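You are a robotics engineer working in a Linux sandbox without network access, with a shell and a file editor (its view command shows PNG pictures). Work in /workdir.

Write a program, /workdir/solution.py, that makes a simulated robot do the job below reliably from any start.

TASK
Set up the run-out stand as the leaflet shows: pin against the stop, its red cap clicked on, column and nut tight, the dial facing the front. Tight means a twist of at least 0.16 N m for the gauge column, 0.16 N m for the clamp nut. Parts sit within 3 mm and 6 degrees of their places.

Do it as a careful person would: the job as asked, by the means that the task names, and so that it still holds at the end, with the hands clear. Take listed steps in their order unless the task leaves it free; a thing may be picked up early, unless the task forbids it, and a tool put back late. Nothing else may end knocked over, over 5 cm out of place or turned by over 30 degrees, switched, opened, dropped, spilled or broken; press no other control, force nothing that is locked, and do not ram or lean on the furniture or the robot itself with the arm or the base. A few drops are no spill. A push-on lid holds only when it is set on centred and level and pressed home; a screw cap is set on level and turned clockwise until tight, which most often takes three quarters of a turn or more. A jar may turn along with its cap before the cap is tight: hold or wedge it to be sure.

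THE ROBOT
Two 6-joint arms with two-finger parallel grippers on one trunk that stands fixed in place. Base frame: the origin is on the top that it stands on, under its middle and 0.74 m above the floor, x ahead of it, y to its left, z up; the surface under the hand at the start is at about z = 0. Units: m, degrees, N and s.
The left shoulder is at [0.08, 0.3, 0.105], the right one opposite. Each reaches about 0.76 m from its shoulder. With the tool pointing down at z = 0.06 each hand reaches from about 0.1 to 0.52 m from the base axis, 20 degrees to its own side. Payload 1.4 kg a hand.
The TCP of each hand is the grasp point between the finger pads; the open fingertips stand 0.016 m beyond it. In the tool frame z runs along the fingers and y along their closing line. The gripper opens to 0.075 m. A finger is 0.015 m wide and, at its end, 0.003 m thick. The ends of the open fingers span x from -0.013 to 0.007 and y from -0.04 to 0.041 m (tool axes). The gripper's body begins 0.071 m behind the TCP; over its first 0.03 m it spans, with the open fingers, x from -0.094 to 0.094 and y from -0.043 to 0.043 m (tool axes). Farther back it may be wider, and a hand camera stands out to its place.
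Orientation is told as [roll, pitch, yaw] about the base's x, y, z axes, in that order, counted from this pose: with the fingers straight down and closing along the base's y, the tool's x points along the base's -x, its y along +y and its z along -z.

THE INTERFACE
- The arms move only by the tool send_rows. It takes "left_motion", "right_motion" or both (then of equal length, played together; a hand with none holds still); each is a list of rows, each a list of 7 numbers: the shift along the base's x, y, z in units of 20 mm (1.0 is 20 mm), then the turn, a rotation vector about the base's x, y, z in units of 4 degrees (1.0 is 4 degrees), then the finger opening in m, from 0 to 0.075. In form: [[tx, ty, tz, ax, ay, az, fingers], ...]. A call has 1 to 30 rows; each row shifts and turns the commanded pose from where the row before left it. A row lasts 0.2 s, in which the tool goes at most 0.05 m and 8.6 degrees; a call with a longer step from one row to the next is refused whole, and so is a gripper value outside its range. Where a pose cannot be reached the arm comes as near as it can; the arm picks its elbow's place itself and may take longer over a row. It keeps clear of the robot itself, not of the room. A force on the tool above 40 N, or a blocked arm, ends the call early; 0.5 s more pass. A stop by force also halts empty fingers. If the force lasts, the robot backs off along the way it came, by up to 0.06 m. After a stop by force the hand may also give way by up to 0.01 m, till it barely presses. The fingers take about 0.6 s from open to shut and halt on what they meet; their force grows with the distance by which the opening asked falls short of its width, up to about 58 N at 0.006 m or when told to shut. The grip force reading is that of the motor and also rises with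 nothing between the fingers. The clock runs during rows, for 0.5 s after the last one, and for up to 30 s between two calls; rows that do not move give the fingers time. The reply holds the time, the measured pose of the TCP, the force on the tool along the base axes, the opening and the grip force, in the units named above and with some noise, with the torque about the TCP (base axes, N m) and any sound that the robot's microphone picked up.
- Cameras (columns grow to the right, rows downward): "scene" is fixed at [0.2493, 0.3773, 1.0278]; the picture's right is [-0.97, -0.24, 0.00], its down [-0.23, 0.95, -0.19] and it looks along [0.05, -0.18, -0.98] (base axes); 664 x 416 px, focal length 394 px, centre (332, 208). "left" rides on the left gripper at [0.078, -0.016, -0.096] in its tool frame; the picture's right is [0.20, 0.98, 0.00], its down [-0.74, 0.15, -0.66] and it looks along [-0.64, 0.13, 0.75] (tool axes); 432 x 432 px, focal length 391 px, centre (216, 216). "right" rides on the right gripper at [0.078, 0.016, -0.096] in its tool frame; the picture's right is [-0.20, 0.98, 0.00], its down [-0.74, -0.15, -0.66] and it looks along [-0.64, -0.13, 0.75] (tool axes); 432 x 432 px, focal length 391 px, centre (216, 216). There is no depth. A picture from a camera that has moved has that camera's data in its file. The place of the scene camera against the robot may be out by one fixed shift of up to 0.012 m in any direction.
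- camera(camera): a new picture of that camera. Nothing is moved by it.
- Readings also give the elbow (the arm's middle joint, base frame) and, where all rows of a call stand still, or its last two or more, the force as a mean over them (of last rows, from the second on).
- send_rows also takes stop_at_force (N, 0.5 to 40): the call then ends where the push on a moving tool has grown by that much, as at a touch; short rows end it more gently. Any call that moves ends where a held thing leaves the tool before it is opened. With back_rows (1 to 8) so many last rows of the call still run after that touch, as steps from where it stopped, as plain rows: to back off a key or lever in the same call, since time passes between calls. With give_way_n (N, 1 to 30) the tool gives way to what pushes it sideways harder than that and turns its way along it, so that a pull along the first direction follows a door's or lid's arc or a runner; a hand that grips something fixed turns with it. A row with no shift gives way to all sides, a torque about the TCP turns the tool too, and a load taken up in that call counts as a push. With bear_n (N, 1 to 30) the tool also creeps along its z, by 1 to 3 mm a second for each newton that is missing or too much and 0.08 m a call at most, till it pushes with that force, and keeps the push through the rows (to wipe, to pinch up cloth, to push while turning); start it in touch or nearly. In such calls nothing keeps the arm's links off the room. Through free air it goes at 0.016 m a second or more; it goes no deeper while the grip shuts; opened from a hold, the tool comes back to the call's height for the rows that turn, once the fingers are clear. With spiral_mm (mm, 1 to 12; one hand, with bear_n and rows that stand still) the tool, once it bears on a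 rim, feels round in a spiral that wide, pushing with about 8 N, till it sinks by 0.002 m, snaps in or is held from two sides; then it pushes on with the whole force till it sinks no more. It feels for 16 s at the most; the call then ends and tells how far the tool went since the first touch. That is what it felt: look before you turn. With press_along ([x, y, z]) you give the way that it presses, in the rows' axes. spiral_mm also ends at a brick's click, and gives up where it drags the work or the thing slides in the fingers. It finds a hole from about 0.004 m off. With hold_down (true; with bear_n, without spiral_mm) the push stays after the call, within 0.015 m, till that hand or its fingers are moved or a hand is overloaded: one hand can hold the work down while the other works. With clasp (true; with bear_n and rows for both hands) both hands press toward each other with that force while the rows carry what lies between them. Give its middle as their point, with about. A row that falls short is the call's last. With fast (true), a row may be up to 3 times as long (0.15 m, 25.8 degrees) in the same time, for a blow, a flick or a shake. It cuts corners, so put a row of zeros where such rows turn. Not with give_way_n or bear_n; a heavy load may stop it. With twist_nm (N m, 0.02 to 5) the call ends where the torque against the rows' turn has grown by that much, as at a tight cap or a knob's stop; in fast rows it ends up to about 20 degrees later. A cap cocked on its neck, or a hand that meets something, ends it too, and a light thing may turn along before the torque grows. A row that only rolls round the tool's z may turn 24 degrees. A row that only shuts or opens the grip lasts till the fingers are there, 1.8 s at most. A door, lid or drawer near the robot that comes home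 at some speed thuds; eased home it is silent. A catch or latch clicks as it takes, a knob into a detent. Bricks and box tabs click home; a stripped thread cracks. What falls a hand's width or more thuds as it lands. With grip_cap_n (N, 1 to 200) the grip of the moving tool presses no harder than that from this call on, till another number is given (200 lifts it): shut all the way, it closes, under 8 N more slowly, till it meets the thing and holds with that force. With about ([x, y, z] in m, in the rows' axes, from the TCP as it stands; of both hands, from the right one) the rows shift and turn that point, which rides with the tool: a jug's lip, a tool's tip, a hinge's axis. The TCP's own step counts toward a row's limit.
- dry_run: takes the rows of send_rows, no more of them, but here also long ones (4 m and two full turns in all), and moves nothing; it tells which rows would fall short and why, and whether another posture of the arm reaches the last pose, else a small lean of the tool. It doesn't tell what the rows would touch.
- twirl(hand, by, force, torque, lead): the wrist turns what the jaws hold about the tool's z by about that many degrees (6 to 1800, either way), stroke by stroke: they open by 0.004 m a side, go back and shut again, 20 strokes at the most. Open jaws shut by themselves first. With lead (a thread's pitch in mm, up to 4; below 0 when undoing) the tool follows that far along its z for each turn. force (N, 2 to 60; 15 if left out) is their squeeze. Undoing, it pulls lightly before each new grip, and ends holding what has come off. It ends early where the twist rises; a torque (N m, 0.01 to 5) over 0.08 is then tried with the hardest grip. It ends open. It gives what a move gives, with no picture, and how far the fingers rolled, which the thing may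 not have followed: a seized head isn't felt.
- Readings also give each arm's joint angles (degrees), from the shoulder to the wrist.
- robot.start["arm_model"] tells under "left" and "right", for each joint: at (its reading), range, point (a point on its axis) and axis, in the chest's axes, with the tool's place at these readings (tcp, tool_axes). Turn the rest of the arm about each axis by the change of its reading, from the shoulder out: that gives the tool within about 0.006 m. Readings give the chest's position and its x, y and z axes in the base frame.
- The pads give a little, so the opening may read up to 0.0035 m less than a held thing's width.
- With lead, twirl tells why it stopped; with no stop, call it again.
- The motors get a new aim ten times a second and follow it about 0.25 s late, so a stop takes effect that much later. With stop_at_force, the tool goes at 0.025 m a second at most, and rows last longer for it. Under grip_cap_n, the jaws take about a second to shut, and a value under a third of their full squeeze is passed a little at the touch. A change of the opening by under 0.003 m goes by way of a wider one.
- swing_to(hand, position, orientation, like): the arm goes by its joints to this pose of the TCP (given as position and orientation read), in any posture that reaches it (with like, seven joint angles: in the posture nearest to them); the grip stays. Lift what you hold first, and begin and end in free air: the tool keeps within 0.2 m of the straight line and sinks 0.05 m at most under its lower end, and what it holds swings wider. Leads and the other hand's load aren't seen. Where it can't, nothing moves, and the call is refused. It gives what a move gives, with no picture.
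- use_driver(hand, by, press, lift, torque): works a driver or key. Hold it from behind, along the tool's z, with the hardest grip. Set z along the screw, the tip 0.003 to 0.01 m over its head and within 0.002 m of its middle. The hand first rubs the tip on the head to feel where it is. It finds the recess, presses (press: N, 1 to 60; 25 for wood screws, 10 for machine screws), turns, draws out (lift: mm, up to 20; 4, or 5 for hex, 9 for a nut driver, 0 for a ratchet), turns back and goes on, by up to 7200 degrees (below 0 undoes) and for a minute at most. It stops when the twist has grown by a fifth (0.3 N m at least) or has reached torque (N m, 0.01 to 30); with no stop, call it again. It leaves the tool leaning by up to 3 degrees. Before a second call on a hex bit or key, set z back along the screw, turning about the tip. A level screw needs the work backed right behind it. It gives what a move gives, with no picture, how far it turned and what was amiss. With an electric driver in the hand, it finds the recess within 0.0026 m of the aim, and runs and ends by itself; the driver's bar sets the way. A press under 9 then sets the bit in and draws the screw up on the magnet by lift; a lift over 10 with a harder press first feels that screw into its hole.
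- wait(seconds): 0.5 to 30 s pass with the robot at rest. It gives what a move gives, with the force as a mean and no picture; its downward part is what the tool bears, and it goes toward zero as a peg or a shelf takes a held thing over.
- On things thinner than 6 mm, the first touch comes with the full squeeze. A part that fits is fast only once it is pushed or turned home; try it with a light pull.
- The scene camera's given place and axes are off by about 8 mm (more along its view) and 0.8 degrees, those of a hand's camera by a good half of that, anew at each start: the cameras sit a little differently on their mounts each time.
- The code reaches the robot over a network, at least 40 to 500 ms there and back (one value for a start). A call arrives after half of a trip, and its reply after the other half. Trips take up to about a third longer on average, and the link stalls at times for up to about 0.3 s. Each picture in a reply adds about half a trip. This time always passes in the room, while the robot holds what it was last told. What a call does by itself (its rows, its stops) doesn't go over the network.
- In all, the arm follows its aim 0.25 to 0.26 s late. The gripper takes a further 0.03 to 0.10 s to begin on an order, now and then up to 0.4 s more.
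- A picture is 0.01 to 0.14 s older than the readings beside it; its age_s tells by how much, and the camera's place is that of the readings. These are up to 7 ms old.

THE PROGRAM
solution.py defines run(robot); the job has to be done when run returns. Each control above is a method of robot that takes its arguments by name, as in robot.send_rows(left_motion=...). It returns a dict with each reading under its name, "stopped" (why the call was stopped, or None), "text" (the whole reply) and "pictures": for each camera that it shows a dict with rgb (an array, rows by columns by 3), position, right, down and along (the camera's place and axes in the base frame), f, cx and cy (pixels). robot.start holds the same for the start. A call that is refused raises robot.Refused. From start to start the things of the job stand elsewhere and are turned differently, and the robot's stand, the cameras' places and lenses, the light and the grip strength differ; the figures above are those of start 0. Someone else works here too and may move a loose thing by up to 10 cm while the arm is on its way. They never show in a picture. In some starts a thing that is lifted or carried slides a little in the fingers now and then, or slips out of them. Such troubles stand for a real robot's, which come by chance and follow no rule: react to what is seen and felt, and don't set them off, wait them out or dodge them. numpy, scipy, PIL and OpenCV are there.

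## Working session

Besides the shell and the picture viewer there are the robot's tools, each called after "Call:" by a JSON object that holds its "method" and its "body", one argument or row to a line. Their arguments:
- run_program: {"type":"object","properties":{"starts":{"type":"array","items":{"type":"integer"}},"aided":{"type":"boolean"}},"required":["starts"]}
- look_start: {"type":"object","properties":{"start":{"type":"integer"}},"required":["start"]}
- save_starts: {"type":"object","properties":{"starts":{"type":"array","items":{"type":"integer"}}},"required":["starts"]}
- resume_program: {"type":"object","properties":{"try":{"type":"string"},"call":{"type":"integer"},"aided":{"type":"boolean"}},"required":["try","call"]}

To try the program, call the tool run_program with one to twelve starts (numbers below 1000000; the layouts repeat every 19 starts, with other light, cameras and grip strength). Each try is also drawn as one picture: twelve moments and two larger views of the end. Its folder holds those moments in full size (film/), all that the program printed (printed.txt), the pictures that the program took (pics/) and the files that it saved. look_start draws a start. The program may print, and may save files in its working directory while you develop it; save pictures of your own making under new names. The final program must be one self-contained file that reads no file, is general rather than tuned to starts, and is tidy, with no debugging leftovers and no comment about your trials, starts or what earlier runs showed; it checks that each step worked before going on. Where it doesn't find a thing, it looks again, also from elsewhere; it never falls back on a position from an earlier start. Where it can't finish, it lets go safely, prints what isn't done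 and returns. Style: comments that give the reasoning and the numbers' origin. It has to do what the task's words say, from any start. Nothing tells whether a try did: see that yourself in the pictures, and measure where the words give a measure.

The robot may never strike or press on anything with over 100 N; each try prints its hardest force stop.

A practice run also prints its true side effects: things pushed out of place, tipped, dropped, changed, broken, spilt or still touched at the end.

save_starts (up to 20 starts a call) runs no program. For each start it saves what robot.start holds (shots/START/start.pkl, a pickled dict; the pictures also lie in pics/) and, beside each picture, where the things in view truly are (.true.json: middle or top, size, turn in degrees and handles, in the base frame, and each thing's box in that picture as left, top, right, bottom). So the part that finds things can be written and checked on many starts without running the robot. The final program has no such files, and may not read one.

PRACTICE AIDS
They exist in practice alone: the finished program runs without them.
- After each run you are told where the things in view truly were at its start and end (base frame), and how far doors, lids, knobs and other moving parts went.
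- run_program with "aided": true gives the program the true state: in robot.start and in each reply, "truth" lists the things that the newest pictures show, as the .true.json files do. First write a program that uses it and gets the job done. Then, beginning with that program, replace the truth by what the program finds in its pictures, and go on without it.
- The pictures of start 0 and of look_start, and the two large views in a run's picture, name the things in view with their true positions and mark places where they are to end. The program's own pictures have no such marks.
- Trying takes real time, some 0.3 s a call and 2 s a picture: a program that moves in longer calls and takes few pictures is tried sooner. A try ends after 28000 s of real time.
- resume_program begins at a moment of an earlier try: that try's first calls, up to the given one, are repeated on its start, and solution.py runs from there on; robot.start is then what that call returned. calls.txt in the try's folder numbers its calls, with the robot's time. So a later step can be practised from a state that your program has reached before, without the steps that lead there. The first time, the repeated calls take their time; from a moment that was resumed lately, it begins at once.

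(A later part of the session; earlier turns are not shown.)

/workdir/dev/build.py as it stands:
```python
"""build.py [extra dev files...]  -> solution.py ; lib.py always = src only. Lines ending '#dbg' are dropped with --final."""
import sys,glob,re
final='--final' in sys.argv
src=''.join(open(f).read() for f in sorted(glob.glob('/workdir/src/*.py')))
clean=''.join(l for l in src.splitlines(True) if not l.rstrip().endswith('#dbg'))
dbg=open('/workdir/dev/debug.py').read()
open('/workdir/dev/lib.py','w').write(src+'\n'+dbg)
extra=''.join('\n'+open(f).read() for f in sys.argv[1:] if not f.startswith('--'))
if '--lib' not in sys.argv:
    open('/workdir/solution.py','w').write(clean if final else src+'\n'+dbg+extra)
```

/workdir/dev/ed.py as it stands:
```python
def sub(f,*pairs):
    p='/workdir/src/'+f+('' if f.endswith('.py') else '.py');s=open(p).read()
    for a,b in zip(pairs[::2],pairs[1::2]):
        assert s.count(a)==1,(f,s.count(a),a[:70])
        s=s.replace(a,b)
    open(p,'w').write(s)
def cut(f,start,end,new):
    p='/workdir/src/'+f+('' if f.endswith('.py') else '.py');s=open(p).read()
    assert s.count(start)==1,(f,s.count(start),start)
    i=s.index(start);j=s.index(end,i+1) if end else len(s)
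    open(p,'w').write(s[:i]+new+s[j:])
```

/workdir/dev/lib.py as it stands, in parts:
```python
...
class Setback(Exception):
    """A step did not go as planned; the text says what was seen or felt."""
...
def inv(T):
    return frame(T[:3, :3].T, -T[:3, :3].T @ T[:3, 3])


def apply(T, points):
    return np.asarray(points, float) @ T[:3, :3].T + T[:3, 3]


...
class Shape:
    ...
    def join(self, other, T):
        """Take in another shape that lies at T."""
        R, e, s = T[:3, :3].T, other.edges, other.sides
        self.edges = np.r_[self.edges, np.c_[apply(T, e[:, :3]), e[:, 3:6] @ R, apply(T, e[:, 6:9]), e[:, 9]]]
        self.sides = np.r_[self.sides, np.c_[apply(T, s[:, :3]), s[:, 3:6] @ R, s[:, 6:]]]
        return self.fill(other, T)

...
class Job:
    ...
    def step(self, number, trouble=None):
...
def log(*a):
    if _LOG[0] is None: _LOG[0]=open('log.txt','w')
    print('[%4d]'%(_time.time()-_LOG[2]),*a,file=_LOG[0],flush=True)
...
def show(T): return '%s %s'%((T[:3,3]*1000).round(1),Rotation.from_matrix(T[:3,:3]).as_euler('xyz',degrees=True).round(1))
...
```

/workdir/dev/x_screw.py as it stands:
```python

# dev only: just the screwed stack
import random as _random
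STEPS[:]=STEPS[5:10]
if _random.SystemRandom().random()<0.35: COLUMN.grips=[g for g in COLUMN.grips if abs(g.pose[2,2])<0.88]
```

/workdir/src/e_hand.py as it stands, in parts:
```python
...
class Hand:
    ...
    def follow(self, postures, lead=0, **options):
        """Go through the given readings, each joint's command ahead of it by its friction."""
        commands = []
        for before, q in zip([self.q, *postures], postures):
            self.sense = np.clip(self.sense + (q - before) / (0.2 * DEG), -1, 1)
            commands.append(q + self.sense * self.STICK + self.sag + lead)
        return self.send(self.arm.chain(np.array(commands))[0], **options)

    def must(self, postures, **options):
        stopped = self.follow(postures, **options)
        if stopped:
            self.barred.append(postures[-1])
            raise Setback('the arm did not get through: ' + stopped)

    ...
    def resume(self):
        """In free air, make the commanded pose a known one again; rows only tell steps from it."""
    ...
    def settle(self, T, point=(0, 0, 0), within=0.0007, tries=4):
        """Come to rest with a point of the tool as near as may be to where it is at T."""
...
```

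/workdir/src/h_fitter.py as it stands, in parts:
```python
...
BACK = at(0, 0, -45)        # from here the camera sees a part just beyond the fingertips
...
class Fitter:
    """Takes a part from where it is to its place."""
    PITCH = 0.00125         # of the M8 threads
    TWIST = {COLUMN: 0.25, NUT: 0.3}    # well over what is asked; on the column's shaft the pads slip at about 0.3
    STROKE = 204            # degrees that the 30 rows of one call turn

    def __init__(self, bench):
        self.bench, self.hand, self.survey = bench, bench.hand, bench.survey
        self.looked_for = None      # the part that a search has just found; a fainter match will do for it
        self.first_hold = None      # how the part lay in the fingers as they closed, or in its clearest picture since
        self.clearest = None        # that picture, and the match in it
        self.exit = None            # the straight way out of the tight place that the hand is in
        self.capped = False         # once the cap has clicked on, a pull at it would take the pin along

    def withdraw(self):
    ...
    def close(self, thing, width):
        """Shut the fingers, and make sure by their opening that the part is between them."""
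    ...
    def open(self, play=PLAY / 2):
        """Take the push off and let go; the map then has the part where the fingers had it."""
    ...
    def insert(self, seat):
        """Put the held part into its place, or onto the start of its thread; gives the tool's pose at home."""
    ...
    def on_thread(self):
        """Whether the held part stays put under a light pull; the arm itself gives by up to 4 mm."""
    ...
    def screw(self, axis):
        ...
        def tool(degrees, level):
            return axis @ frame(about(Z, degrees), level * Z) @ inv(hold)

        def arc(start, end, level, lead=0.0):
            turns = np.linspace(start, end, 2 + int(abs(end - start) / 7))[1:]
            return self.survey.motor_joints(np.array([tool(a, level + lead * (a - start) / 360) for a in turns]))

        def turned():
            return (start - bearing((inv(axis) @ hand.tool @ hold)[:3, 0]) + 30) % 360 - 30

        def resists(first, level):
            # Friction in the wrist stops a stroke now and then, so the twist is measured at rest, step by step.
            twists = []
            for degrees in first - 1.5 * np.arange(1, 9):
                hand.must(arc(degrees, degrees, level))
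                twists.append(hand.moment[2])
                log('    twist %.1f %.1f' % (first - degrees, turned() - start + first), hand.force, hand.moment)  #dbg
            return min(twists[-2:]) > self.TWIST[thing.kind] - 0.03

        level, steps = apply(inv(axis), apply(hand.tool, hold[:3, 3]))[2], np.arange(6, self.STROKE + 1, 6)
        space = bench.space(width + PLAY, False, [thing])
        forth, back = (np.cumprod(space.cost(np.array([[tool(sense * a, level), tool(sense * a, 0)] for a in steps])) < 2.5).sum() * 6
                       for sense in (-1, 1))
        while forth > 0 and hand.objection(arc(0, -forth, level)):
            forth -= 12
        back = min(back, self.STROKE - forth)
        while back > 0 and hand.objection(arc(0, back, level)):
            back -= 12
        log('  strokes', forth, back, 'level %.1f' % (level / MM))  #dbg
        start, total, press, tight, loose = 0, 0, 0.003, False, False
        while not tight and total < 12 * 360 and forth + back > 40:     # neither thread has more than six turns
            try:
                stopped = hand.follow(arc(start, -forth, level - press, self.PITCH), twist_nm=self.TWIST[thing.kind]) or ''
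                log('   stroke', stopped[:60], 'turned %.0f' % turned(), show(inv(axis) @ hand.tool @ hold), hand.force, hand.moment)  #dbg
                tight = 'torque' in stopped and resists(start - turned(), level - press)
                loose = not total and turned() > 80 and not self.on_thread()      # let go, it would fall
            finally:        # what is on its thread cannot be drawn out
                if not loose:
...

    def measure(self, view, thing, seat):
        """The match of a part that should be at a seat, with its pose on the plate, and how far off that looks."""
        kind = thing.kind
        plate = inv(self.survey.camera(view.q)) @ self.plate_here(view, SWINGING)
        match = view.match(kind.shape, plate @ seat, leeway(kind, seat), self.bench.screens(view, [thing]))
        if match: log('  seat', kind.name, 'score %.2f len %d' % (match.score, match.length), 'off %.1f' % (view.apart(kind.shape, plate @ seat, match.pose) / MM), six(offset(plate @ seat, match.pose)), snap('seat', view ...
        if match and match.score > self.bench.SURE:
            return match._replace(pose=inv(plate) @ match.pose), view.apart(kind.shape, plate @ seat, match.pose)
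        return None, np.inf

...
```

View /workdir/tmp/m.png

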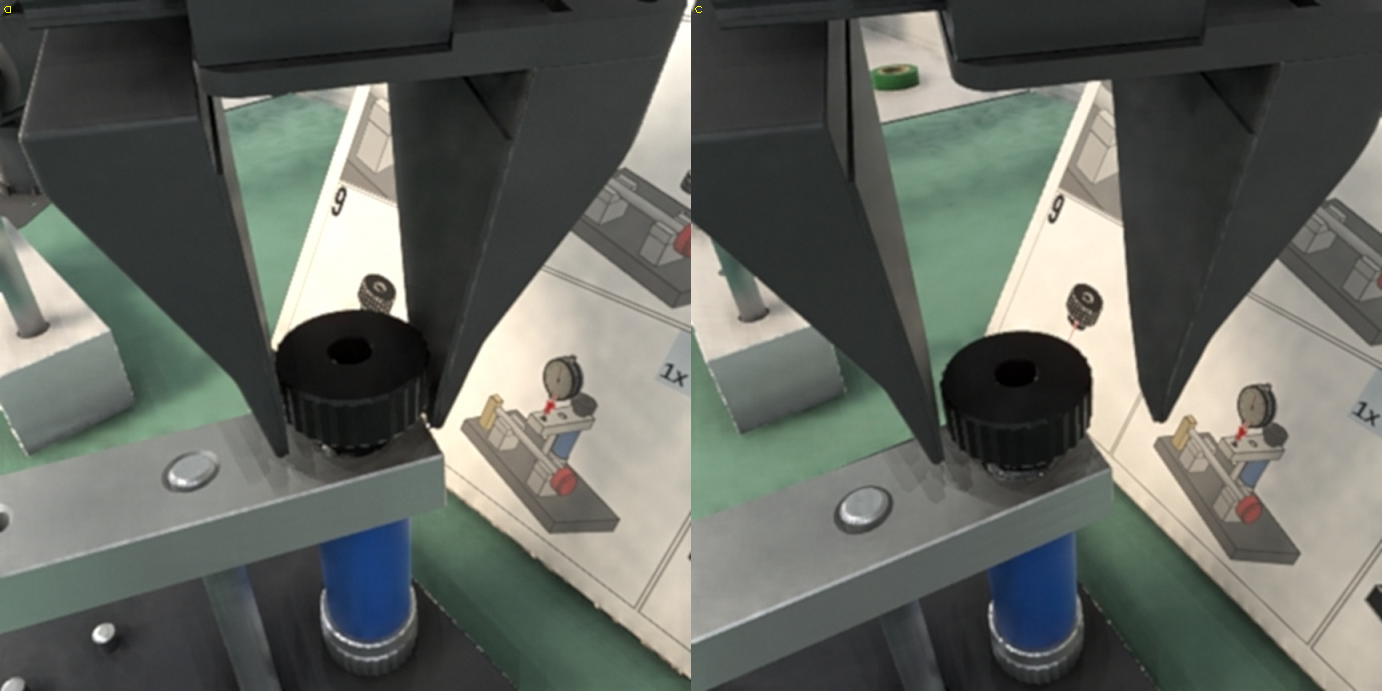

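```bash
cd /workdir; python - <<'EOF'
import sys; sys.path.insert(0,'dev')
from ed import *
s=open('src/h_fitter.py').read()
a=s.index("        def resists(first, level):"); b=s.index("        level, steps = apply(inv(axis)")
s=s[:a]+'''        def resists(first, level):
            # Friction in the wrist stops a stroke now and then, so the twist is measured at rest, step by step.
            twist = lasting = 0
            for degrees in first - 1.5 * np.arange(1, 9):
                hand.must(arc(degrees, degrees, level))
                twist, lasting = hand.moment[2], max(lasting, min(twist, hand.moment[2]))
                log('    twist %.1f %.1f' % (first - degrees, turned() - start + first), hand.force, hand.moment)  #dbg
                if lasting > 0.5:       # three times what is asked; more might strip the thread
                    break
            return lasting > self.TWIST[thing.kind] - 0.04

'''+s[b:]
a=s.index("        start, total, press, tight, loose = 0"); b=s.index("    def measure(self, view, thing, seat):")
s=s[:a]+'''        start, total, press, proofs, loose = 0, 0, 0.003, 0, False
        while proofs < 2 and total < 12 * 360 and forth + back > 40:    # neither thread has more than six turns
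            try:
                stopped = proofs or 'torque' in (hand.follow(arc(start, -forth, level - press, self.PITCH),
                                                             twist_nm=self.TWIST[thing.kind]) or '')
                log('   stroke', (hand.reply['stopped'] or '')[:60], 'turned %.0f' % turned(), show(inv(axis) @ hand.tool @ hold), hand.force, hand.moment)  #dbg
                proofs = proofs + 1 if stopped and resists(start - turned(), level - press) else 0
                loose = not total and turned() > 80 and not self.on_thread()      # let go, it would fall
            finally:        # what is on its thread cannot be drawn out
                if not loose:
                    self.open(0.014)
            if loose:
                raise Setback('the %s has not caught its thread' % thing.kind.name)
            hand.resume()
            level, press, total = max(self.RAISED, level - self.PITCH * turned() / 360), 0.0015, total + max(turned(), 60)
            # A finger that catches on something resists too, but not again with the hand turned by 50 degrees.
            end = start - turned()
            start = (back, end + 50 if end + 50 <= back else max(end - 50, 15 - forth), 0)[proofs]
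            hand.must(arc(end, start, level))
            self.exit = hand.tool @ BACK
            if proofs < 2:
                hand.settle(tool(start, level), hold[:3, 3], 0.001, 2)
                self.close(thing, width)
                bench.held = thing
        if proofs < 2:
            self.open()
            raise Setback('the %s does not get tight' % thing.kind.name)

'''+s[b:]
s=s.replace("    STROKE = 204            # degrees that the 30 rows of one call turn\n","    STROKE = 204            # degrees that the 30 rows of one call turn\n    RAISED = 0.005          # the hand follows a screw no nearer to its seat, or a fingertip would meet the gauge arm\n")
open('src/h_fitter.py','w').write(s)
EOF
grep -n "def fit(" -A75 src/h_fitter.py; grep -n "def settle" -A22 src/e_hand.py
```

```text
705:    def fit(self, thing, seat):
706-        """Get a part to its seat, from wherever it lies or from the hand."""
707-        bench, hand, kind = self.bench, self.hand, thing.kind
708-        if kind is DIAL and not bench.held:     # the nut has dragged the gauge arm round
709-            arm = bench.gauge_arm()
710-            seen = self.locate(arm, arm.seat)
711-            arm.seat = arm.seat if seen is None else seen
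712-        out, *across = (inv(bench.pose(bench.plate)) @ bench.pose(thing) - seat)[:3, 3]
713-        if self.capped and kind in (PIN, CAP) and not bench.held and -0.004 < out < 0.04 and np.hypot(*across) < 0.005:
714-            self.push_home(max(out, 0))
715-        elif bench.held or self.take(thing, self.goal(kind, seat)):
716-            # The pin comes down clear of the stop, the dial where the gauge arm's hole is; then they are moved across.
717-            aside = bench.swing() if kind is DIAL else 0.003 * (kind is PIN)
718-            seat = seat @ self.bring([self.goal(kind, shifted(seat, aside * X))], True)[1]
719-            home = self.click_on(seat) if kind is CAP else self.insert(shifted(seat, aside * X))
720-            along = bench.pose(bench.plate)[:3, 0]
721-            if kind in SCREWED:
722-                self.screw(home @ bench.hold)
723-            elif kind is DIAL:
724-                self.centre(shifted(home, -aside * along))
725-            else:
726-                if kind is PIN:
727-                    self.slide(shifted(hand.tool, -aside * along), along, 0, 5, -0.006)
728-                self.open()
729-        self.withdraw()
730-        self.confirm(thing, seat)
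135:    def settle(self, T, point=(0, 0, 0), within=0.0007, tries=4):
136-        """Come to rest with a point of the tool as near as may be to where it is at T."""
137-        self.line(T)
138-        want, goal = self.survey.motor_joints(T), apply(T, point)
139-        for _ in range(tries):
140-            tool, axes, joints = self.arm.chain(self.survey.true_joints(self.q))
141-            miss, level = goal - apply(tool, point), np.linalg.norm(difference(tool, T)[3:]) < 0.5 * DEG
142-            if level and np.linalg.norm(miss) < within:
143-                break
144-            behind = want - self.q
145-            self.sag = np.clip(self.sag + 0.6 * behind * (self.sense * np.sign(behind) > 0.99), -self.MOST_SAG, self.MOST_SAG)
146-            if level:       # the wrist sticks most, so the three big joints make up the rest
147-                want = self.q + np.r_[np.linalg.solve(np.cross(axes[:3], goal - joints[:3]).T, miss), 0, 0, 0]
148-                self.sense[3:] *= 0.5
149-            else:
150-                want = self.survey.motor_joints(T)
151-            self.must([want])
152-
153-    def look(self):
154-        reply = self.robot.camera(camera=self.side)
155-        note_truth(reply)  #dbg
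156-        picture = reply['pictures'][self.side]
157-        self.read = camera_pose(picture) @ inv(self.nominal)
```

```bash
cd /workdir; python - <<'EOF'
s=open('src/h_fitter.py').read()
a=s.index("        def resists(first, level):"); b=s.index("        level, steps = apply(inv(axis)")
s=s[:a]+'''        def resistance(first, level):
            # Friction in the wrist stops a stroke now and then, so the twist is measured at rest, step by step.
            last = lasting = 0
            for degrees in first - 1.5 * np.arange(1, 9):
                hand.must(arc(degrees, degrees, level))
                last, lasting = hand.moment[2], max(lasting, min(last, hand.moment[2]))
                log('    twist %.1f %.1f' % (first - degrees, turned() - start + first), hand.force, hand.moment)  #dbg
                if lasting > 0.5:       # three times what is asked; more might strip the thread
                    break
            return lasting

'''+s[b:]
a=s.index("        start, total, press, proofs, loose = 0"); b=s.index("    def measure(self, view, thing, seat):")
s=s[:a]+'''        start, total, press, proofs, loose, enough = 0, 0, 0.003, 0, False, self.TWIST[thing.kind]
        for stroke in range(16 + 6 * 360 // (forth + back) if forth + back > 40 else 0):    # neither thread has over six turns
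            try:
                stopped = proofs or 'torque' in (hand.follow(arc(start, -forth, level - press, self.PITCH), twist_nm=enough) or '')
                log('   stroke', (hand.reply['stopped'] or '')[:60], 'turned %.0f' % turned(), show(inv(axis) @ hand.tool @ hold), hand.force, hand.moment)  #dbg
                twist = resistance(start - turned(), level - press) if stopped else 0
                loose = not stroke and turned() > 80 and not self.on_thread()     # let go, it would fall
            finally:        # what is on its thread cannot be drawn out
                if not loose:
                    self.open(0.014)
            if loose:
                raise Setback('the %s has not caught its thread' % thing.kind.name)
            hand.resume()
            end = start - turned()
            level, press, total = max(self.RAISED, level - self.PITCH * (start - end) / 360), 0.0015, total + start - end
            # A finger that catches on something meets resistance too, but not again with the hand turned by 50 degrees.
            proofs = proofs + 1 if twist > enough - 0.04 else 0
            start = (back, end + 50 if end + 50 <= back else max(end - 50, 15 - forth), 0)[proofs]
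            hand.must(arc(end, start, level))
            self.exit = hand.tool @ BACK
            if proofs == 2:
                print('%s: tight with %.2f N m after %.1f turns' % (thing.kind.name, twist, total / 360))
                return
            hand.settle(tool(start, level), hold[:3, 3], 0.001, 2)
            self.close(thing, width)
            bench.held = thing
        self.open()
        raise Setback('the %s does not get tight' % thing.kind.name)

'''+s[b:]
open('src/h_fitter.py','w').write(s)
EOF
sed -i 's/<0.35:/<0.25:/' dev/x_screw.py; python dev/build.py dev/x_screw.py; python -m py_compile solution.py
```

```text
(no output)
```

Call:
{"method": "run_program", "body": {
  "starts": [72,67,66,29,45,48,69,61],
  "aided": true
}}

```text
start 72: the program ran to its end; ended at 895 s after 584 calls; force stops 0; side effects: none; picture: runs/044_start72/film.png
truly, at the start (base frame, m): stand base middle [0.365, -0.149, 0.016], turned -48.0 degrees; vee block middle [0.213, -0.229, 0.02], turned -9.0 degrees; vee block middle [0.163, -0.124, 0.02], turned 76.0 degrees; end stop middle [0.049, -0.094, 0.031], turned -35.0 degrees; stepped test pin middle [0.232, 0.002, 0.083], turned -45.0 degrees; guide rod middle [0.194, 0.04, 0.065], turned -45.0 degrees; height sleeve middle [0.63, -0.307, 0.025], turned -66.0 degrees; gauge arm middle [0.438, -0.457, 0.008], turned -172.0 degrees; dial gauge middle [0.144, 0.09, 0.061], turned -33.0 degrees; turning cap middle [0.411, -0.339, 0.009], turned -65.0 degrees; clamp nut middle [0.466, -0.309, 0.01], turned -33.0 degrees; gauge holder middle [0.188, 0.046, 0.023], turned -45.0 degrees; leaflet middle [0.547, -0.034, 0.133], turned -45.0 degrees
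truly, at the end (base frame, m): stand base middle [0.365, -0.149, 0.016], turned -48.0 degrees; vee block middle [0.213, -0.229, 0.02], turned -9.0 degrees; vee block middle [0.163, -0.124, 0.02], turned 76.0 degrees; end stop middle [0.049, -0.094, 0.031], turned -35.0 degrees; stepped test pin middle [0.232, 0.002, 0.083], turned -45.0 degrees; guide rod middle [0.371, -0.143, 0.058], turned -126.0 degrees; height sleeve middle [0.398, -0.119, 0.065], turned -41.0 degrees; gauge arm middle [0.369, -0.143, 0.097], turned -50.0 degrees; dial gauge middle [0.144, 0.09, 0.061], turned -33.0 degrees; turning cap middle [0.411, -0.339, 0.009], turned -65.0 degrees; gauge column middle [0.398, -0.119, 0.068], turned 26.0 degrees; clamp nut middle [0.398, -0.119, 0.116], turned -92.0 degrees; gauge holder middle [0.188, 0.046, 0.023], turned -45.0 degrees; insulating tape middle [0.057, 0.594, 0.01], turned -45.0 degrees; leaflet middle [0.547, -0.034, 0.133], turned -45.0 degrees
gauge column: tight with 0.35 N m after 4.1 turns
clamp nut: tight with 0.55 N m after 5.3 turns
The stand is set up.

start 67: the program ran to its end; ended at 1154 s after 619 calls; force stops 0; side effects: none; picture: runs/044_start67/film.png
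truly, at the start (base frame, m): stand base middle [0.393, -0.176, 0.016], turned -67.0 degrees; vee block middle [0.178, -0.145, 0.02], turned -2.0 degrees; vee block middle [0.112, -0.169, 0.02], turned 55.0 degrees; end stop middle [0.145, 0.042, 0.031], turned -72.0 degrees; stepped test pin middle [0.298, -0.022, 0.083], turned -59.0 degrees; guide rod middle [0.27, 0.025, 0.065], turned -59.0 degrees; height sleeve middle [0.648, -0.25, 0.025], turned -26.0 degrees; gauge arm middle [0.371, -0.408, 0.008], turned -168.0 degrees; dial gauge middle [0.234, 0.085, 0.061], turned -47.0 degrees; turning cap middle [0.512, -0.423, 0.009], turned -17.0 degrees; gauge column middle [0.556, -0.277, 0.045], turned -29.0 degrees; clamp nut middle [0.454, -0.365, 0.01], turned -67.0 degrees; gauge holder middle [0.266, 0.032, 0.023], turned -59.0 degrees; leaflet middle [0.584, 0.016, 0.133], turned -42.0 degrees; insulating tape middle [0.057, 0.594, 0.01], turned -45.0 degrees
truly, at the end (base frame, m): stand base middle [0.393, -0.176, 0.016], turned -67.0 degrees; vee block middle [0.178, -0.145, 0.02], turned -2.0 degrees; vee block middle [0.112, -0.169, 0.02], turned 55.0 degrees; end stop middle [0.145, 0.042, 0.031], turned -72.0 degrees; stepped test pin middle [0.298, -0.022, 0.083], turned -59.0 degrees; guide rod middle [0.4, -0.172, 0.058], turned -146.0 degrees; height sleeve middle [0.434, -0.159, 0.065], turned -1.0 degrees; gauge arm middle [0.398, -0.171, 0.097], turned -71.0 degrees; dial gauge middle [0.234, 0.085, 0.061], turned -47.0 degrees; turning cap middle [0.512, -0.423, 0.009], turned -17.0 degrees; gauge column middle [0.433, -0.159, 0.068], turned 49.0 degrees; clamp nut middle [0.433, -0.159, 0.116], turned -127.0 degrees; gauge holder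 middle [0.266, 0.032, 0.023], turned -59.0 degrees; insulating tape middle [0.057, 0.594, 0.01], turned -45.0 degrees
gauge column: tight with 0.37 N m after 4.1 turns
clamp nut: tight with 0.53 N m after 5.3 turns
The stand is set up.

start 66: the program ran to its end; ended at 875 s after 548 calls; force stops 0; side effects: none; picture: runs/044_start66/film.png
truly, at the start (base frame, m): stand base middle [0.3, 0.216, 0.016], turned -126.0 degrees; vee block middle [0.23, 0.381, 0.02], turned -141.0 degrees; vee block middle [0.388, 0.418, 0.02], turned -69.0 degrees; end stop middle [0.426, 0.537, 0.031], turned -125.0 degrees; stepped test pin middle [0.492, 0.25, 0.083], turned -132.0 degrees; guide rod middle [0.528, 0.29, 0.065], turned -132.0 degrees; height sleeve middle [0.193, -0.042, 0.025], turned -126.0 degrees; gauge arm middle [0.084, 0.164, 0.008], turned 143.0 degrees; dial gauge middle [0.575, 0.342, 0.061], turned -120.0 degrees; turning cap middle [0.166, 0.017, 0.009], turned -125.0 degrees; gauge column middle [0.243, 0.037, 0.045], turned -155.0 degrees; clamp nut middle [0.149, 0.091, 0.01], turned -144.0 degrees; marker pen middle [0.262, -0.346, 0.009], turned -165.0 degrees; leaflet middle [0.497, 0.012, 0.133], turned -127.0 degrees
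truly, at the end (base frame, m): stand base middle [0.3, 0.216, 0.016], turned -126.0 degrees; vee block middle [0.23, 0.381, 0.02], turned -141.0 degrees; vee block middle [0.388, 0.418, 0.02], turned -69.0 degrees; end stop middle [0.426, 0.537, 0.031], turned -125.0 degrees; stepped test pin middle [0.492, 0.25, 0.083], turned -132.0 degrees; guide rod middle [0.307, 0.211, 0.058], turned -176.0 degrees; height sleeve middle [0.336, 0.189, 0.065], turned -90.0 degrees; gauge arm middle [0.306, 0.213, 0.097], turned -128.0 degrees; dial gauge middle [0.575, 0.342, 0.061], turned -120.0 degrees; gauge column middle [0.336, 0.19, 0.068], turned -70.0 degrees; clamp nut middle [0.336, 0.19, 0.116], turned -145.0 degrees; marker pen middle [0.262, -0.346, 0.009], turned -165.0 degrees; gauge holder middle [0.533, 0.296, 0.023], turned -132.0 degrees; worn wheel middle [-0.12, -0.474, 0.007], turned -135.0 degrees; leaflet middle [0.497, 0.012, 0.133], turned -127.0 degrees
gauge column: tight with 0.34 N m after 4.1 turns
clamp nut: tight with 0.59 N m after 5.3 turns
The stand is set up.

start 29: the program ran to its end; ended at 926 s after 591 calls; force stops 0; side effects: none; picture: runs/044_start29/film.png
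truly, at the start (base frame, m): stand base middle [0.393, -0.176, 0.016], turned -67.0 degrees; vee block middle [0.112, -0.169, 0.02], turned 55.0 degrees; end stop middle [0.145, 0.042, 0.031], turned -72.0 degrees; stepped test pin middle [0.298, -0.022, 0.083], turned -59.0 degrees; guide rod middle [0.27, 0.025, 0.065], turned -59.0 degrees; height sleeve middle [0.648, -0.25, 0.025], turned -26.0 degrees; gauge arm middle [0.371, -0.408, 0.008], turned -168.0 degrees; dial gauge middle [0.234, 0.085, 0.061], turned -47.0 degrees; turning cap middle [0.512, -0.423, 0.009], turned -17.0 degrees; gauge column middle [0.556, -0.277, 0.045], turned -29.0 degrees; clamp nut middle [0.454, -0.365, 0.01], turned -67.0 degrees; gauge holder middle [0.266, 0.032, 0.023], turned -59.0 degrees; leaflet middle [0.584, 0.016, 0.133], turned -42.0 degrees
truly, at the end (base frame, m): stand base middle [0.393, -0.176, 0.016], turned -67.0 degrees; vee block middle [0.178, -0.145, 0.02], turned -2.0 degrees; end stop middle [0.145, 0.042, 0.031], turned -72.0 degrees; stepped test pin middle [0.298, -0.022, 0.083], turned -59.0 degrees; guide rod middle [0.4, -0.173, 0.058], turned -143.0 degrees; gauge arm middle [0.398, -0.173, 0.097], turned -69.0 degrees; dial gauge middle [0.234, 0.085, 0.061], turned -47.0 degrees; turning cap middle [0.512, -0.423, 0.009], turned -17.0 degrees; gauge column middle [0.433, -0.159, 0.068], turned 67.0 degrees; clamp nut middle [0.433, -0.159, 0.116], turned -130.0 degrees; gauge holder middle [0.266, 0.032, 0.023], turned -59.0 degrees
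gauge column: tight with 0.32 N m after 4.1 turns
clamp nut: tight with 0.61 N m after 5.3 turns
The stand is set up.

start 45: the program ran to its end; ended at 971 s after 571 calls; force stops 0; side effects: none; picture: runs/044_start45/film.png
truly, at the start (base frame, m): stand base middle [0.355, 0.121, 0.016], turned -148.0 degrees; vee block middle [0.224, 0.319, 0.02], turned -102.0 degrees; vee block middle [0.372, 0.367, 0.02], turned -53.0 degrees; end stop middle [0.509, 0.429, 0.031], turned -153.0 degrees; stepped test pin middle [0.471, 0.259, 0.083], turned -157.0 degrees; guide rod middle [0.521, 0.28, 0.065], turned -157.0 degrees; height sleeve middle [0.309, -0.127, 0.025], turned -173.0 degrees; gauge arm middle [0.059, 0.143, 0.008], turned 163.0 degrees; dial gauge middle [0.585, 0.307, 0.061], turned -145.0 degrees; turning cap middle [0.131, -0.074, 0.009], turned -110.0 degrees; gauge column middle [0.28, -0.075, 0.045], turned -155.0 degrees; clamp nut middle [0.212, 0.025, 0.01], turned -174.0 degrees; marker pen middle [0.262, -0.417, 0.009], turned -165.0 degrees; leaflet middle [0.545, -0.013, 0.133], turned -132.0 degrees; gauge holder middle [0.528, 0.283, 0.023], turned -157.0 degrees
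truly, at the end (base frame, m): stand base middle [0.355, 0.121, 0.016], turned -148.0 degrees; vee block middle [0.224, 0.319, 0.02], turned -102.0 degrees; vee block middle [0.372, 0.367, 0.02], turned -53.0 degrees; end stop middle [0.509, 0.429, 0.031], turned -153.0 degrees; stepped test pin middle [0.471, 0.259, 0.083], turned -157.0 degrees; guide rod middle [0.361, 0.116, 0.058], turned 132.0 degrees; height sleeve middle [0.378, 0.084, 0.065], turned -114.0 degrees; gauge arm middle [0.362, 0.118, 0.097], turned -155.0 degrees; dial gauge middle [0.585, 0.307, 0.061], turned -145.0 degrees; turning cap middle [0.131, -0.074, 0.009], turned -110.0 degrees; gauge column middle [0.378, 0.084, 0.068], turned -77.0 degrees; clamp nut middle [0.378, 0.084, 0.116], turned 157.0 degrees; marker pen middle [0.262, -0.417, 0.009], turned -165.0 degrees; gauge holder middle [0.528, 0.283, 0.023], turned -157.0 degrees; leaflet middle [0.545, -0.013, 0.133], turned -132.0 degrees
gauge column: tight with 0.29 N m after 4.0 turns
gauge arm: no grip on the gauge arm is within reach
gauge arm: no grip on the gauge arm is within reach
clamp nut: tight with 0.60 N m after 5.3 turns
The stand is set up.

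start 48: the program ran to its end; ended at 883 s after 578 calls; force stops 0; side effects: none; picture: runs/044_start48/film.png
truly, at the start (base frame, m): stand base middle [0.393, -0.176, 0.016], turned -67.0 degrees; vee block middle [0.178, -0.145, 0.02], turned -2.0 degrees; vee block middle [0.112, -0.169, 0.02], turned 55.0 degrees; end stop middle [0.145, 0.042, 0.031], turned -72.0 degrees; stepped test pin middle [0.298, -0.022, 0.083], turned -59.0 degrees; guide rod middle [0.27, 0.025, 0.065], turned -59.0 degrees; height sleeve middle [0.648, -0.25, 0.025], turned -26.0 degrees; gauge arm middle [0.371, -0.408, 0.008], turned -168.0 degrees; dial gauge middle [0.234, 0.085, 0.061], turned -47.0 degrees; turning cap middle [0.512, -0.423, 0.009], turned -17.0 degrees; gauge column middle [0.556, -0.277, 0.045], turned -29.0 degrees; clamp nut middle [0.454, -0.365, 0.01], turned -67.0 degrees; gauge holder middle [0.266, 0.032, 0.023], turned -59.0 degrees; leaflet middle [0.584, 0.016, 0.133], turned -42.0 degrees; insulating tape middle [0.057, 0.594, 0.01], turned -45.0 degrees
truly, at the end (base frame, m): stand base middle [0.393, -0.176, 0.016], turned -67.0 degrees; vee block middle [0.178, -0.145, 0.02], turned -2.0 degrees; end stop middle [0.145, 0.042, 0.031], turned -72.0 degrees; stepped test pin middle [0.298, -0.022, 0.083], turned -59.0 degrees; guide rod middle [0.4, -0.172, 0.058], turned -145.0 degrees; gauge arm middle [0.398, -0.172, 0.097], turned -70.0 degrees; dial gauge middle [0.234, 0.085, 0.061], turned -47.0 degrees; turning cap middle [0.512, -0.423, 0.009], turned -17.0 degrees; gauge column middle [0.433, -0.159, 0.068], turned 53.0 degrees; clamp nut middle [0.433, -0.159, 0.116], turned -115.0 degrees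; gauge holder middle [0.266, 0.032, 0.023], turned -59.0 degrees; insulating tape middle [0.057, 0.594, 0.01], turned -45.0 degrees
gauge column: tight with 0.40 N m after 4.0 turns
clamp nut: tight with 0.70 N m after 5.3 turns
The stand is set up.

start 69: the program ran to its end; ended at 810 s after 548 calls; force stops 0; side effects: none; picture: runs/044_start69/film.png
truly, at the start (base frame, m): stand base middle [0.293, 0.118, 0.016], turned -130.0 degrees; vee block middle [0.398, 0.305, 0.02], turned -116.0 degrees; vee block middle [0.327, 0.379, 0.02], turned -32.0 degrees; end stop middle [0.391, 0.446, 0.031], turned -140.0 degrees; stepped test pin middle [0.525, 0.191, 0.083], turned -99.0 degrees; guide rod middle [0.533, 0.245, 0.065], turned -99.0 degrees; height sleeve middle [0.154, 0.024, 0.025], turned -132.0 degrees; gauge arm middle [0.108, 0.181, 0.008], turned 170.0 degrees; dial gauge middle [0.544, 0.314, 0.061], turned -87.0 degrees; turning cap middle [0.101, 0.006, 0.009], turned -125.0 degrees; gauge column middle [0.331, -0.04, 0.045], turned -134.0 degrees; clamp nut middle [0.231, -0.06, 0.01], turned -162.0 degrees; gauge holder middle [0.535, 0.253, 0.023], turned -99.0 degrees; marker pen middle [0.262, -0.417, 0.009], turned -165.0 degrees; leaflet middle [0.575, 0.001, 0.133], turned -132.0 degrees
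truly, at the end (base frame, m): stand base middle [0.293, 0.118, 0.016], turned -130.0 degrees; vee block middle [0.398, 0.305, 0.02], turned -116.0 degrees; vee block middle [0.327, 0.379, 0.02], turned -32.0 degrees; end stop middle [0.391, 0.446, 0.031], turned -140.0 degrees; stepped test pin middle [0.525, 0.191, 0.083], turned -99.0 degrees; guide rod middle [0.299, 0.113, 0.058], turned -73.0 degrees; gauge arm middle [0.298, 0.115, 0.097], turned -132.0 degrees; dial gauge middle [0.544, 0.314, 0.061], turned -87.0 degrees; turning cap middle [0.101, 0.006, 0.009], turned -125.0 degrees; clamp nut middle [0.326, 0.089, 0.116], turned -155.0 degrees; marker pen middle [0.262, -0.417, 0.009], turned -165.0 degrees; gauge holder middle [0.535, 0.253, 0.023], turned -99.0 degrees; worn wheel middle [-0.12, -0.544, 0.007], turned -135.0 degrees
gauge column: tight with 0.38 N m after 4.1 turns
gauge arm: the arm cannot bring the gauge arm to its place
gauge arm: the arm cannot bring the gauge arm to its place
clamp nut: tight with 0.59 N m after 5.3 turns
The stand is set up.

start 61: the program ran to its end; ended at 829 s after 470 calls; force stops 0; side effects: none; picture: runs/044_start61/film.png
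truly, at the start (base frame, m): stand base middle [0.321, 0.165, 0.016], turned -128.0 degrees; vee block middle [0.281, 0.332, 0.02], turned -121.0 degrees; vee block middle [0.391, 0.454, 0.02], turned -89.0 degrees; end stop middle [0.327, 0.469, 0.031], turned -139.0 degrees; stepped test pin middle [0.489, 0.29, 0.083], turned -128.0 degrees; guide rod middle [0.522, 0.333, 0.065], turned -128.0 degrees; height sleeve middle [0.249, -0.042, 0.025], turned -105.0 degrees; gauge arm middle [0.1, 0.095, 0.008], turned 161.0 degrees; dial gauge middle [0.564, 0.389, 0.061], turned -116.0 degrees; turning cap middle [0.137, -0.024, 0.009], turned -145.0 degrees; gauge column middle [0.347, -0.008, 0.045], turned -114.0 degrees; clamp nut middle [0.22, 0.041, 0.01], turned -124.0 degrees; marker pen middle [0.262, -0.346, 0.009], turned -165.0 degrees; leaflet middle [0.583, 0.031, 0.133], turned -133.0 degrees; gauge holder middle [0.526, 0.34, 0.023], turned -128.0 degrees
truly, at the end (base frame, m): stand base middle [0.321, 0.165, 0.016], turned -128.0 degrees; vee block middle [0.281, 0.332, 0.02], turned -121.0 degrees; vee block middle [0.391, 0.454, 0.02], turned -89.0 degrees; end stop middle [0.327, 0.469, 0.031], turned -139.0 degrees; stepped test pin middle [0.489, 0.29, 0.083], turned -128.0 degrees; guide rod middle [0.328, 0.161, 0.058], turned 154.0 degrees; height sleeve middle [0.356, 0.138, 0.065], turned -69.0 degrees; gauge arm middle [0.327, 0.163, 0.097], turned -130.0 degrees; dial gauge middle [0.564, 0.389, 0.061], turned -116.0 degrees; turning cap middle [0.137, -0.024, 0.009], turned -145.0 degrees; gauge column middle [0.356, 0.138, 0.068], turned -31.0 degrees; clamp nut middle [0.356, 0.138, 0.116], turned -113.0 degrees; marker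 pen middle [0.262, -0.346, 0.009], turned -165.0 degrees; gauge holder middle [0.526, 0.34, 0.023], turned -128.0 degrees; worn wheel middle [-0.12, -0.474, 0.007], turned -135.0 degrees
gauge column: tight with 0.40 N m after 4.0 turns
clamp nut: tight with 0.54 N m after 5.3 turns
The stand is set up.
```

```bash
cd /workdir; grep -H END runs/044_*/log.txt | cut -c1-200; for s in 72 67 66 29 45 48 69 61; do echo == $s $(grep -E "pick gauge column" runs/044_start$s/log.txt | cut -c28-80); grep -E "strokes|stroke|twist" runs/044_start$s/log.txt | python -c "
import sys,re
row=[]
for l in sys.stdin:
    if 'twist' in l:
        n=re.findall(r'-?\d+\.?\d*',l.split('twist')[1])
        row.append('%s:%s'%(n[1],n[-1]))
    else:
        if row: print('     ',' '.join(row)); row=[]
if row: print('     ',' '.join(row))
"; done; grep -h "centre" runs/040_*/log.txt | awk '{print}' | cut -c1-170 | grep -E "centre 0.00" | head -14
```

```text
runs/044_start29/log.txt:[ 893] END [] t=925 column 1.5, sleeve 0.8, rod 0.9, arm 1.2/-2/2, nut 1.1
runs/044_start45/log.txt:[ 882] END [] t=970 column 1.4, sleeve 1.1, rod 2.7, arm 4.4/-7/2, nut 1.0
runs/044_start48/log.txt:[ 842] END [] t=882 column 1.5, sleeve 0.8, rod 1.1, arm 1.8/-3/2, nut 1.1
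runs/044_start61/log.txt:[ 780] END [] t=828 column 1.2, sleeve 0.8, rod 1.3, arm 2.3/-2/2, nut 0.5
runs/044_start66/log.txt:[ 836] END [] t=875 column 1.1, sleeve 1.1, rod 0.1, arm 1.2/-2/2, nut 0.3
runs/044_start67/log.txt:[1016] END [] t=1153 column 1.5, sleeve 0.8, rod 1.1, arm 2.7/-4/2, nut 1.1
runs/044_start69/log.txt:[ 773] END [] t=810 column 1.6, sleeve 0.8, rod 0.7, arm 1.3/-2/2, nut 1.2
runs/044_start72/log.txt:[ 850] END [] t=895 column 1.1, sleeve 0.7, rod 0.4, arm 1.9/-2/2, nut 0.3
== 72 0. 0. 62.] [180. 10. 180.] [10. 48. 27. 94. -2. -6
      0.0:0.07 0.4:0.13 0.9:0.28 2.3:0.31 3.7:0.32 5.3:0.34 6.7:0.33 8.3:0.33
      0.3:0.17 1.3:0.27 2.6:0.3 4.0:0.36 5.3:0.31 6.8:0.32 8.5:0.35 9.5:0.38
      0.0:0.26 0.1:0.42 0.3:0.72 0.6:0.87
      0.3:0.13 0.6:0.31 0.7:0.55 1.1:0.76
== 67 0. 0. 62.] [180. 30. 180.] [ 2. 28. 63. 60. -0. 3
      0.0:0.05 0.8:0.31 2.4:0.31 3.5:0.34 3.7:0.32 4.4:0.35 4.5:0.33 5.5:0.31
      0.2:0.25 1.3:0.28 2.8:0.32 4.0:0.33 5.7:0.32 7.4:0.34 8.4:0.44 9.9:0.37
      0.1:-0.16 0.3:0.15 0.7:0.31 1.7:0.32 3.2:0.29 3.8:0.64 4.0:0.82
      0.4:0.21 0.3:0.53 0.6:0.71
== 66 0. 0. 62.] [180. 0. 180.] [-52. 22. 70. 91.
      -0.0:-0.01 0.1:0.16 0.7:0.29 2.3:0.31 3.9:0.32 5.0:0.32 6.5:0.3 8.3:0.34
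      0.3:0.13 1.2:0.2 2.2:0.26 3.8:0.29 5.0:0.35 6.7:0.33 8.3:0.34 9.4:0.34
      -0.0:0.15 0.3:0.37 0.6:0.51 1.7:0.59
      0.2:0.21 0.5:0.42 0.8:0.59 1.0:0.85
== 29 0. 0. 62.] [180. 30. 180.] [ 2. 28. 63. 59. -0. 3
      -0.1:0. 0.1:0.21 1.1:0.29 2.7:0.3 4.1:0.31 5.6:0.29 7.4:0.3 8.4:0.29
      0.4:0.27 1.7:0.27 2.9:0.28 4.2:0.32 5.8:0.32 7.0:0.35 8.9:0.32 10.2:0.33
      -0.1:-0.14 0.1:0.18 1.0:0.28 2.2:0.37 2.8:0.52 3.1:0.75
      0.3:0.31 0.9:0.49 1.5:0.61 2.6:0.68
== 45 0. 0. 62.] [180. 10. 180.] [-59. 38. 44. 90.
      -0.4:0.1 -0.3:0.24 0.7:0.24 2.1:0.27 3.4:0.3 5.0:0.28 6.6:0.28 8.3:0.25
      0.2:0.21 1.0:0.32 2.5:0.29 3.9:0.29 5.9:0.22 7.4:0.21 8.9:0.21 10.5:0.15
      0.3:0.3 1.5:0.32 2.7:0.26 3.5:0.68 4.2:0.81
      0.2:0.25 0.3:0.5 1.1:0.67 3.2:0.6
== 48 0. 0. 62.] [180. 20. 180.] [ 2. 42. 37. 82. -1. 3
      -0.1:0.03 -0.0:0.15 0.4:0.28 2.1:0.36 3.5:0.31 4.7:0.31 6.3:0.31 7.8:0.33
      0.7:0.16 1.6:0.25 3.2:0.3 4.6:0.33 5.9:0.35 7.3:0.34 8.4:0.4 9.7:0.45
      0.2:-0.07 0.5:0.34 0.7:0.67 1.1:0.8
      0.2:0.23 0.3:0.5 0.6:0.7 1.4:0.77
== 69 0. 0. 62.] [180. 30. 180.] [-54. 11. 85. 49. -
      0.3:-0.02 0.3:0.22 0.7:0.3 2.3:0.29 3.5:0.34 5.2:0.35 6.7:0.32 8.2:0.3
      0.2:0.21 1.2:0.26 2.8:0.35 4.1:0.29 5.5:0.29 6.7:0.32 8.6:0.38 9.7:0.38
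      0.4:0.01 0.6:0.2 0.9:0.29 2.1:0.4 2.2:0.59 2.5:0.81
      0.4:0.17 0.4:0.33 0.9:0.59 1.4:0.84
== 61 0. 0. 62.] [180. 30. 180.] [-48. 9. 88. 50. -
      -0.1:-0.06 0.2:0.29 1.1:0.3 2.7:0.29 4.3:0.31 5.4:0.34 6.9:0.32 8.6:0.34
      0.4:0.21 1.5:0.3 2.9:0.33 4.2:0.35 5.9:0.4 7.0:0.38 8.8:0.4 10.1:0.41
      0.2:-0.07 0.4:0.02 0.6:0.24 1.2:0.34 2.6:0.35 3.9:0.43 4.1:0.65 4.2:0.83
      0.2:0.13 0.5:0.29 0.9:0.54 1.7:0.63
[1879]      centre 0.00 off -9.3 True [ 5.9   3.83  0.52  1.09 -1.79  0.28] [-0.7  3.6  3.3] TRUE [-5.1  0.4 -0.5]/-7/2
[2049]      centre 0.00 off -2.7 True [ 1.16  1.95  0.07  0.54 -0.5   0.2 ] [ 1.2  0.9 -0.3] TRUE [-1.4 -0.8 -0.5]/-2/2
[1868]      centre 0.00 off -3.8 True [ 2.43 -0.04  3.12 -0.27 -1.15  0.66] [0.1 0.7 4.4] TRUE [-2.2  0.4 -0.5]/-3/2
[1965]      centre 0.00 off -2.6 True [ 1.22  0.62  0.4   0.16 -0.16  0.41] [-0.3  0.   0.7] TRUE [-1.2  0.1 -0.5]/-2/2
[1839]      centre 0.00 off -7.4 True [ 3.08  4.24 -0.05  0.94 -0.88  0.24] [0.  1.7 2.1] TRUE [-3.9  0.6 -0.6]/-6/2
[1912]      centre 0.00 off -0.7 True [ 0.4  -0.03 -0.04  0.29  0.09  0.  ] [-1.9  0.4  2.2] TRUE [-0.3  0.7 -0.6]/-1/2
[2107]      centre 0.00 off -4.3 True [-2.42  1.95  0.9   0.7   0.18  0.07] [-0.8  0.3  3.3] TRUE [-1.7 -0.3 -1.5]/-4/4
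[2182]      centre 0.00 off 0.8 True [-1.73 -0.89  1.38 -0.22  0.25 -0.18] [-4.6 -1.8  5.5] TRUE [ 0.5 -0.2 -1.5]/0/3
[2260]      centre 0.00 off -1.2 True [-1.34  0.91  0.96 -0.08 -0.09  0.03] [-4.  -1.3  1.8] TRUE [-0.8 -0.7 -1.5]/-1/3
[1637]      centre 0.00 off -6.2 True [ 2.62  2.33  0.88  0.41 -1.15  0.05] [-0.3  1.5  1. ] TRUE [-2.3 -0.6 -0.6]/-5/2
[2093]      centre 0.00 off -6.5 True [ 2.33  3.11  2.22  0.66 -0.85  0.72] [-1.8  4.   3.9] TRUE [-3.3 -0.2 -0.6]/-5/2
[2189]      centre 0.00 off 0.6 True [-2.22  0.31  0.81 -0.04  0.43 -0.02] [-2.2  1.6  4.7] TRUE [ 0.3 -0.1 -0.6]/0/2
[2208]      centre 0.00 off -2.2 True [-2.15  0.88  0.5   0.32  0.71 -0.18] [-2.6 -1.5  3.7] TRUE [-0.9  0.2 -0.5]/-2/2
[1833]      centre 0.00 off -1.1 True [ 0.11 -0.41 -0.23  0.34 -0.03 -0.11] [-2.3  0.5 -2.3] TRUE [-0.4  0.6 -0.5]/-1/2
```

```bash
cd /workdir; python dev/build.py --final; python -m py_compile solution.py; wc solution.py; grep -n -i -E "log\(|dbg|truth|snap\(|dump\(|pickle|open\('|judge|trial|earlier|start [0-9]|tap\(" solution.py | head; grep -n "print(" solution.py; python - <<'EOF'
import ast,re,collections
src=open('solution.py').read(); t=ast.parse(src)
names=collections.Counter(re.findall(r'[A-Za-z_]\w*',re.sub(r'#.*','',src)))
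for n in ast.walk(t):
    if isinstance(n,(ast.FunctionDef,ast.ClassDef)) and names[n.name]<2: print('unused',n.name)
    if isinstance(n,ast.FunctionDef):
        st={x.id for x in ast.walk(n) if isinstance(x,ast.Name) and isinstance(x.ctx,ast.Store)}
        ld={x.id for x in ast.walk(n) if isinstance(x,ast.Name) and isinstance(x.ctx,ast.Load)}
        u=st-ld-{'_'}
        if u: print(n.name,u)
print(max(map(len,src.splitlines())))
EOF
sed -n 1,40p solution.py; cp solution.py tmp/final_c.py
```

```text
  2745  19575 152295 solution.py
839:        sharp = abs(np.log(tone[3:] / tone[:-3])) > 4 * self.FAINT
848:    def unmoved(self, earlier, shape, A, B, others):
849:        """Whether the edges of a shape at A in an earlier picture are still there, where at B they would be gone."""
855:        (then, was), (now, strength) = (view._edges_near(uv, normals, 2) for view in (earlier, self))
2052:                costs += 30 * length - 2 * np.log(min(grips, 6) + 0.001) + 6 * (1 - (gaps[i - 4] - gaps[i]) / 0.004)
2151:        bench, hold, (earlier, clearest) = self.bench, self.first_hold, self.clearest or (None, None)
2160:            # If it has not moved, a better pose suits the earlier picture too; else it fits the edges of what lies behind.
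2161:            return (earlier and view.unmoved(earlier, kind.shape, expected, match.pose, screens)
2162:                    and earlier.pull(match.pose, earlier.trace(kind.shape, match.pose), 2).score < clearest.score - 0.03)
2171:            if mm < 2 and earlier:      # what is hidden now is taken from the earlier picture
2446:                print('%s: tight with %.2f N m after %.1f turns' % (thing.kind.name, twist, total / 360))
2666:                    print('%s: %.80s' % (kind.name, trouble))
2731:                print(setback)
2740:        print(setback)
2745:    print('Not in place: ' + ', '.join(undone) if undone else 'The stand is set up.')
141
"""Sets up the run-out stand in the leaflet's order, with the arm that is nearer to the work.

Things are found by fitting edge models to the hand camera's pictures. The arm's readings are some degrees
off, so all sightings go into one least-squares map that also holds the arm's errors, and each part is lined up
with its place in a picture that shows both. A part counts as fitted only once it is seen at its place; what
slips, falls or is moved is looked for anew.
"""
import contextlib
import copy
import functools
import itertools
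from collections import namedtuple

import cv2
import numpy as np
from scipy.sparse import coo_matrix
from scipy.sparse.csgraph import dijkstra
from scipy.spatial import ConvexHull
from scipy.spatial.transform import Rotation

MM = 0.001
DEG = np.pi / 180
X, Y, Z = np.eye(3)
DOWN = np.diag([-1.0, 1.0, -1.0])       # the tool's axes at orientation [0, 0, 0]


class Setback(Exception):
    """A step did not go as planned; the text says what was seen or felt."""


class Missing(Setback):
    """A thing is not where the map has it."""

    def __init__(self, thing):
        super().__init__('the %s is not where it was' % thing.kind.name)
        self.thing = thing


class Cornered(Setback):
    """The fingers cannot get round a thing where it lies."""
```

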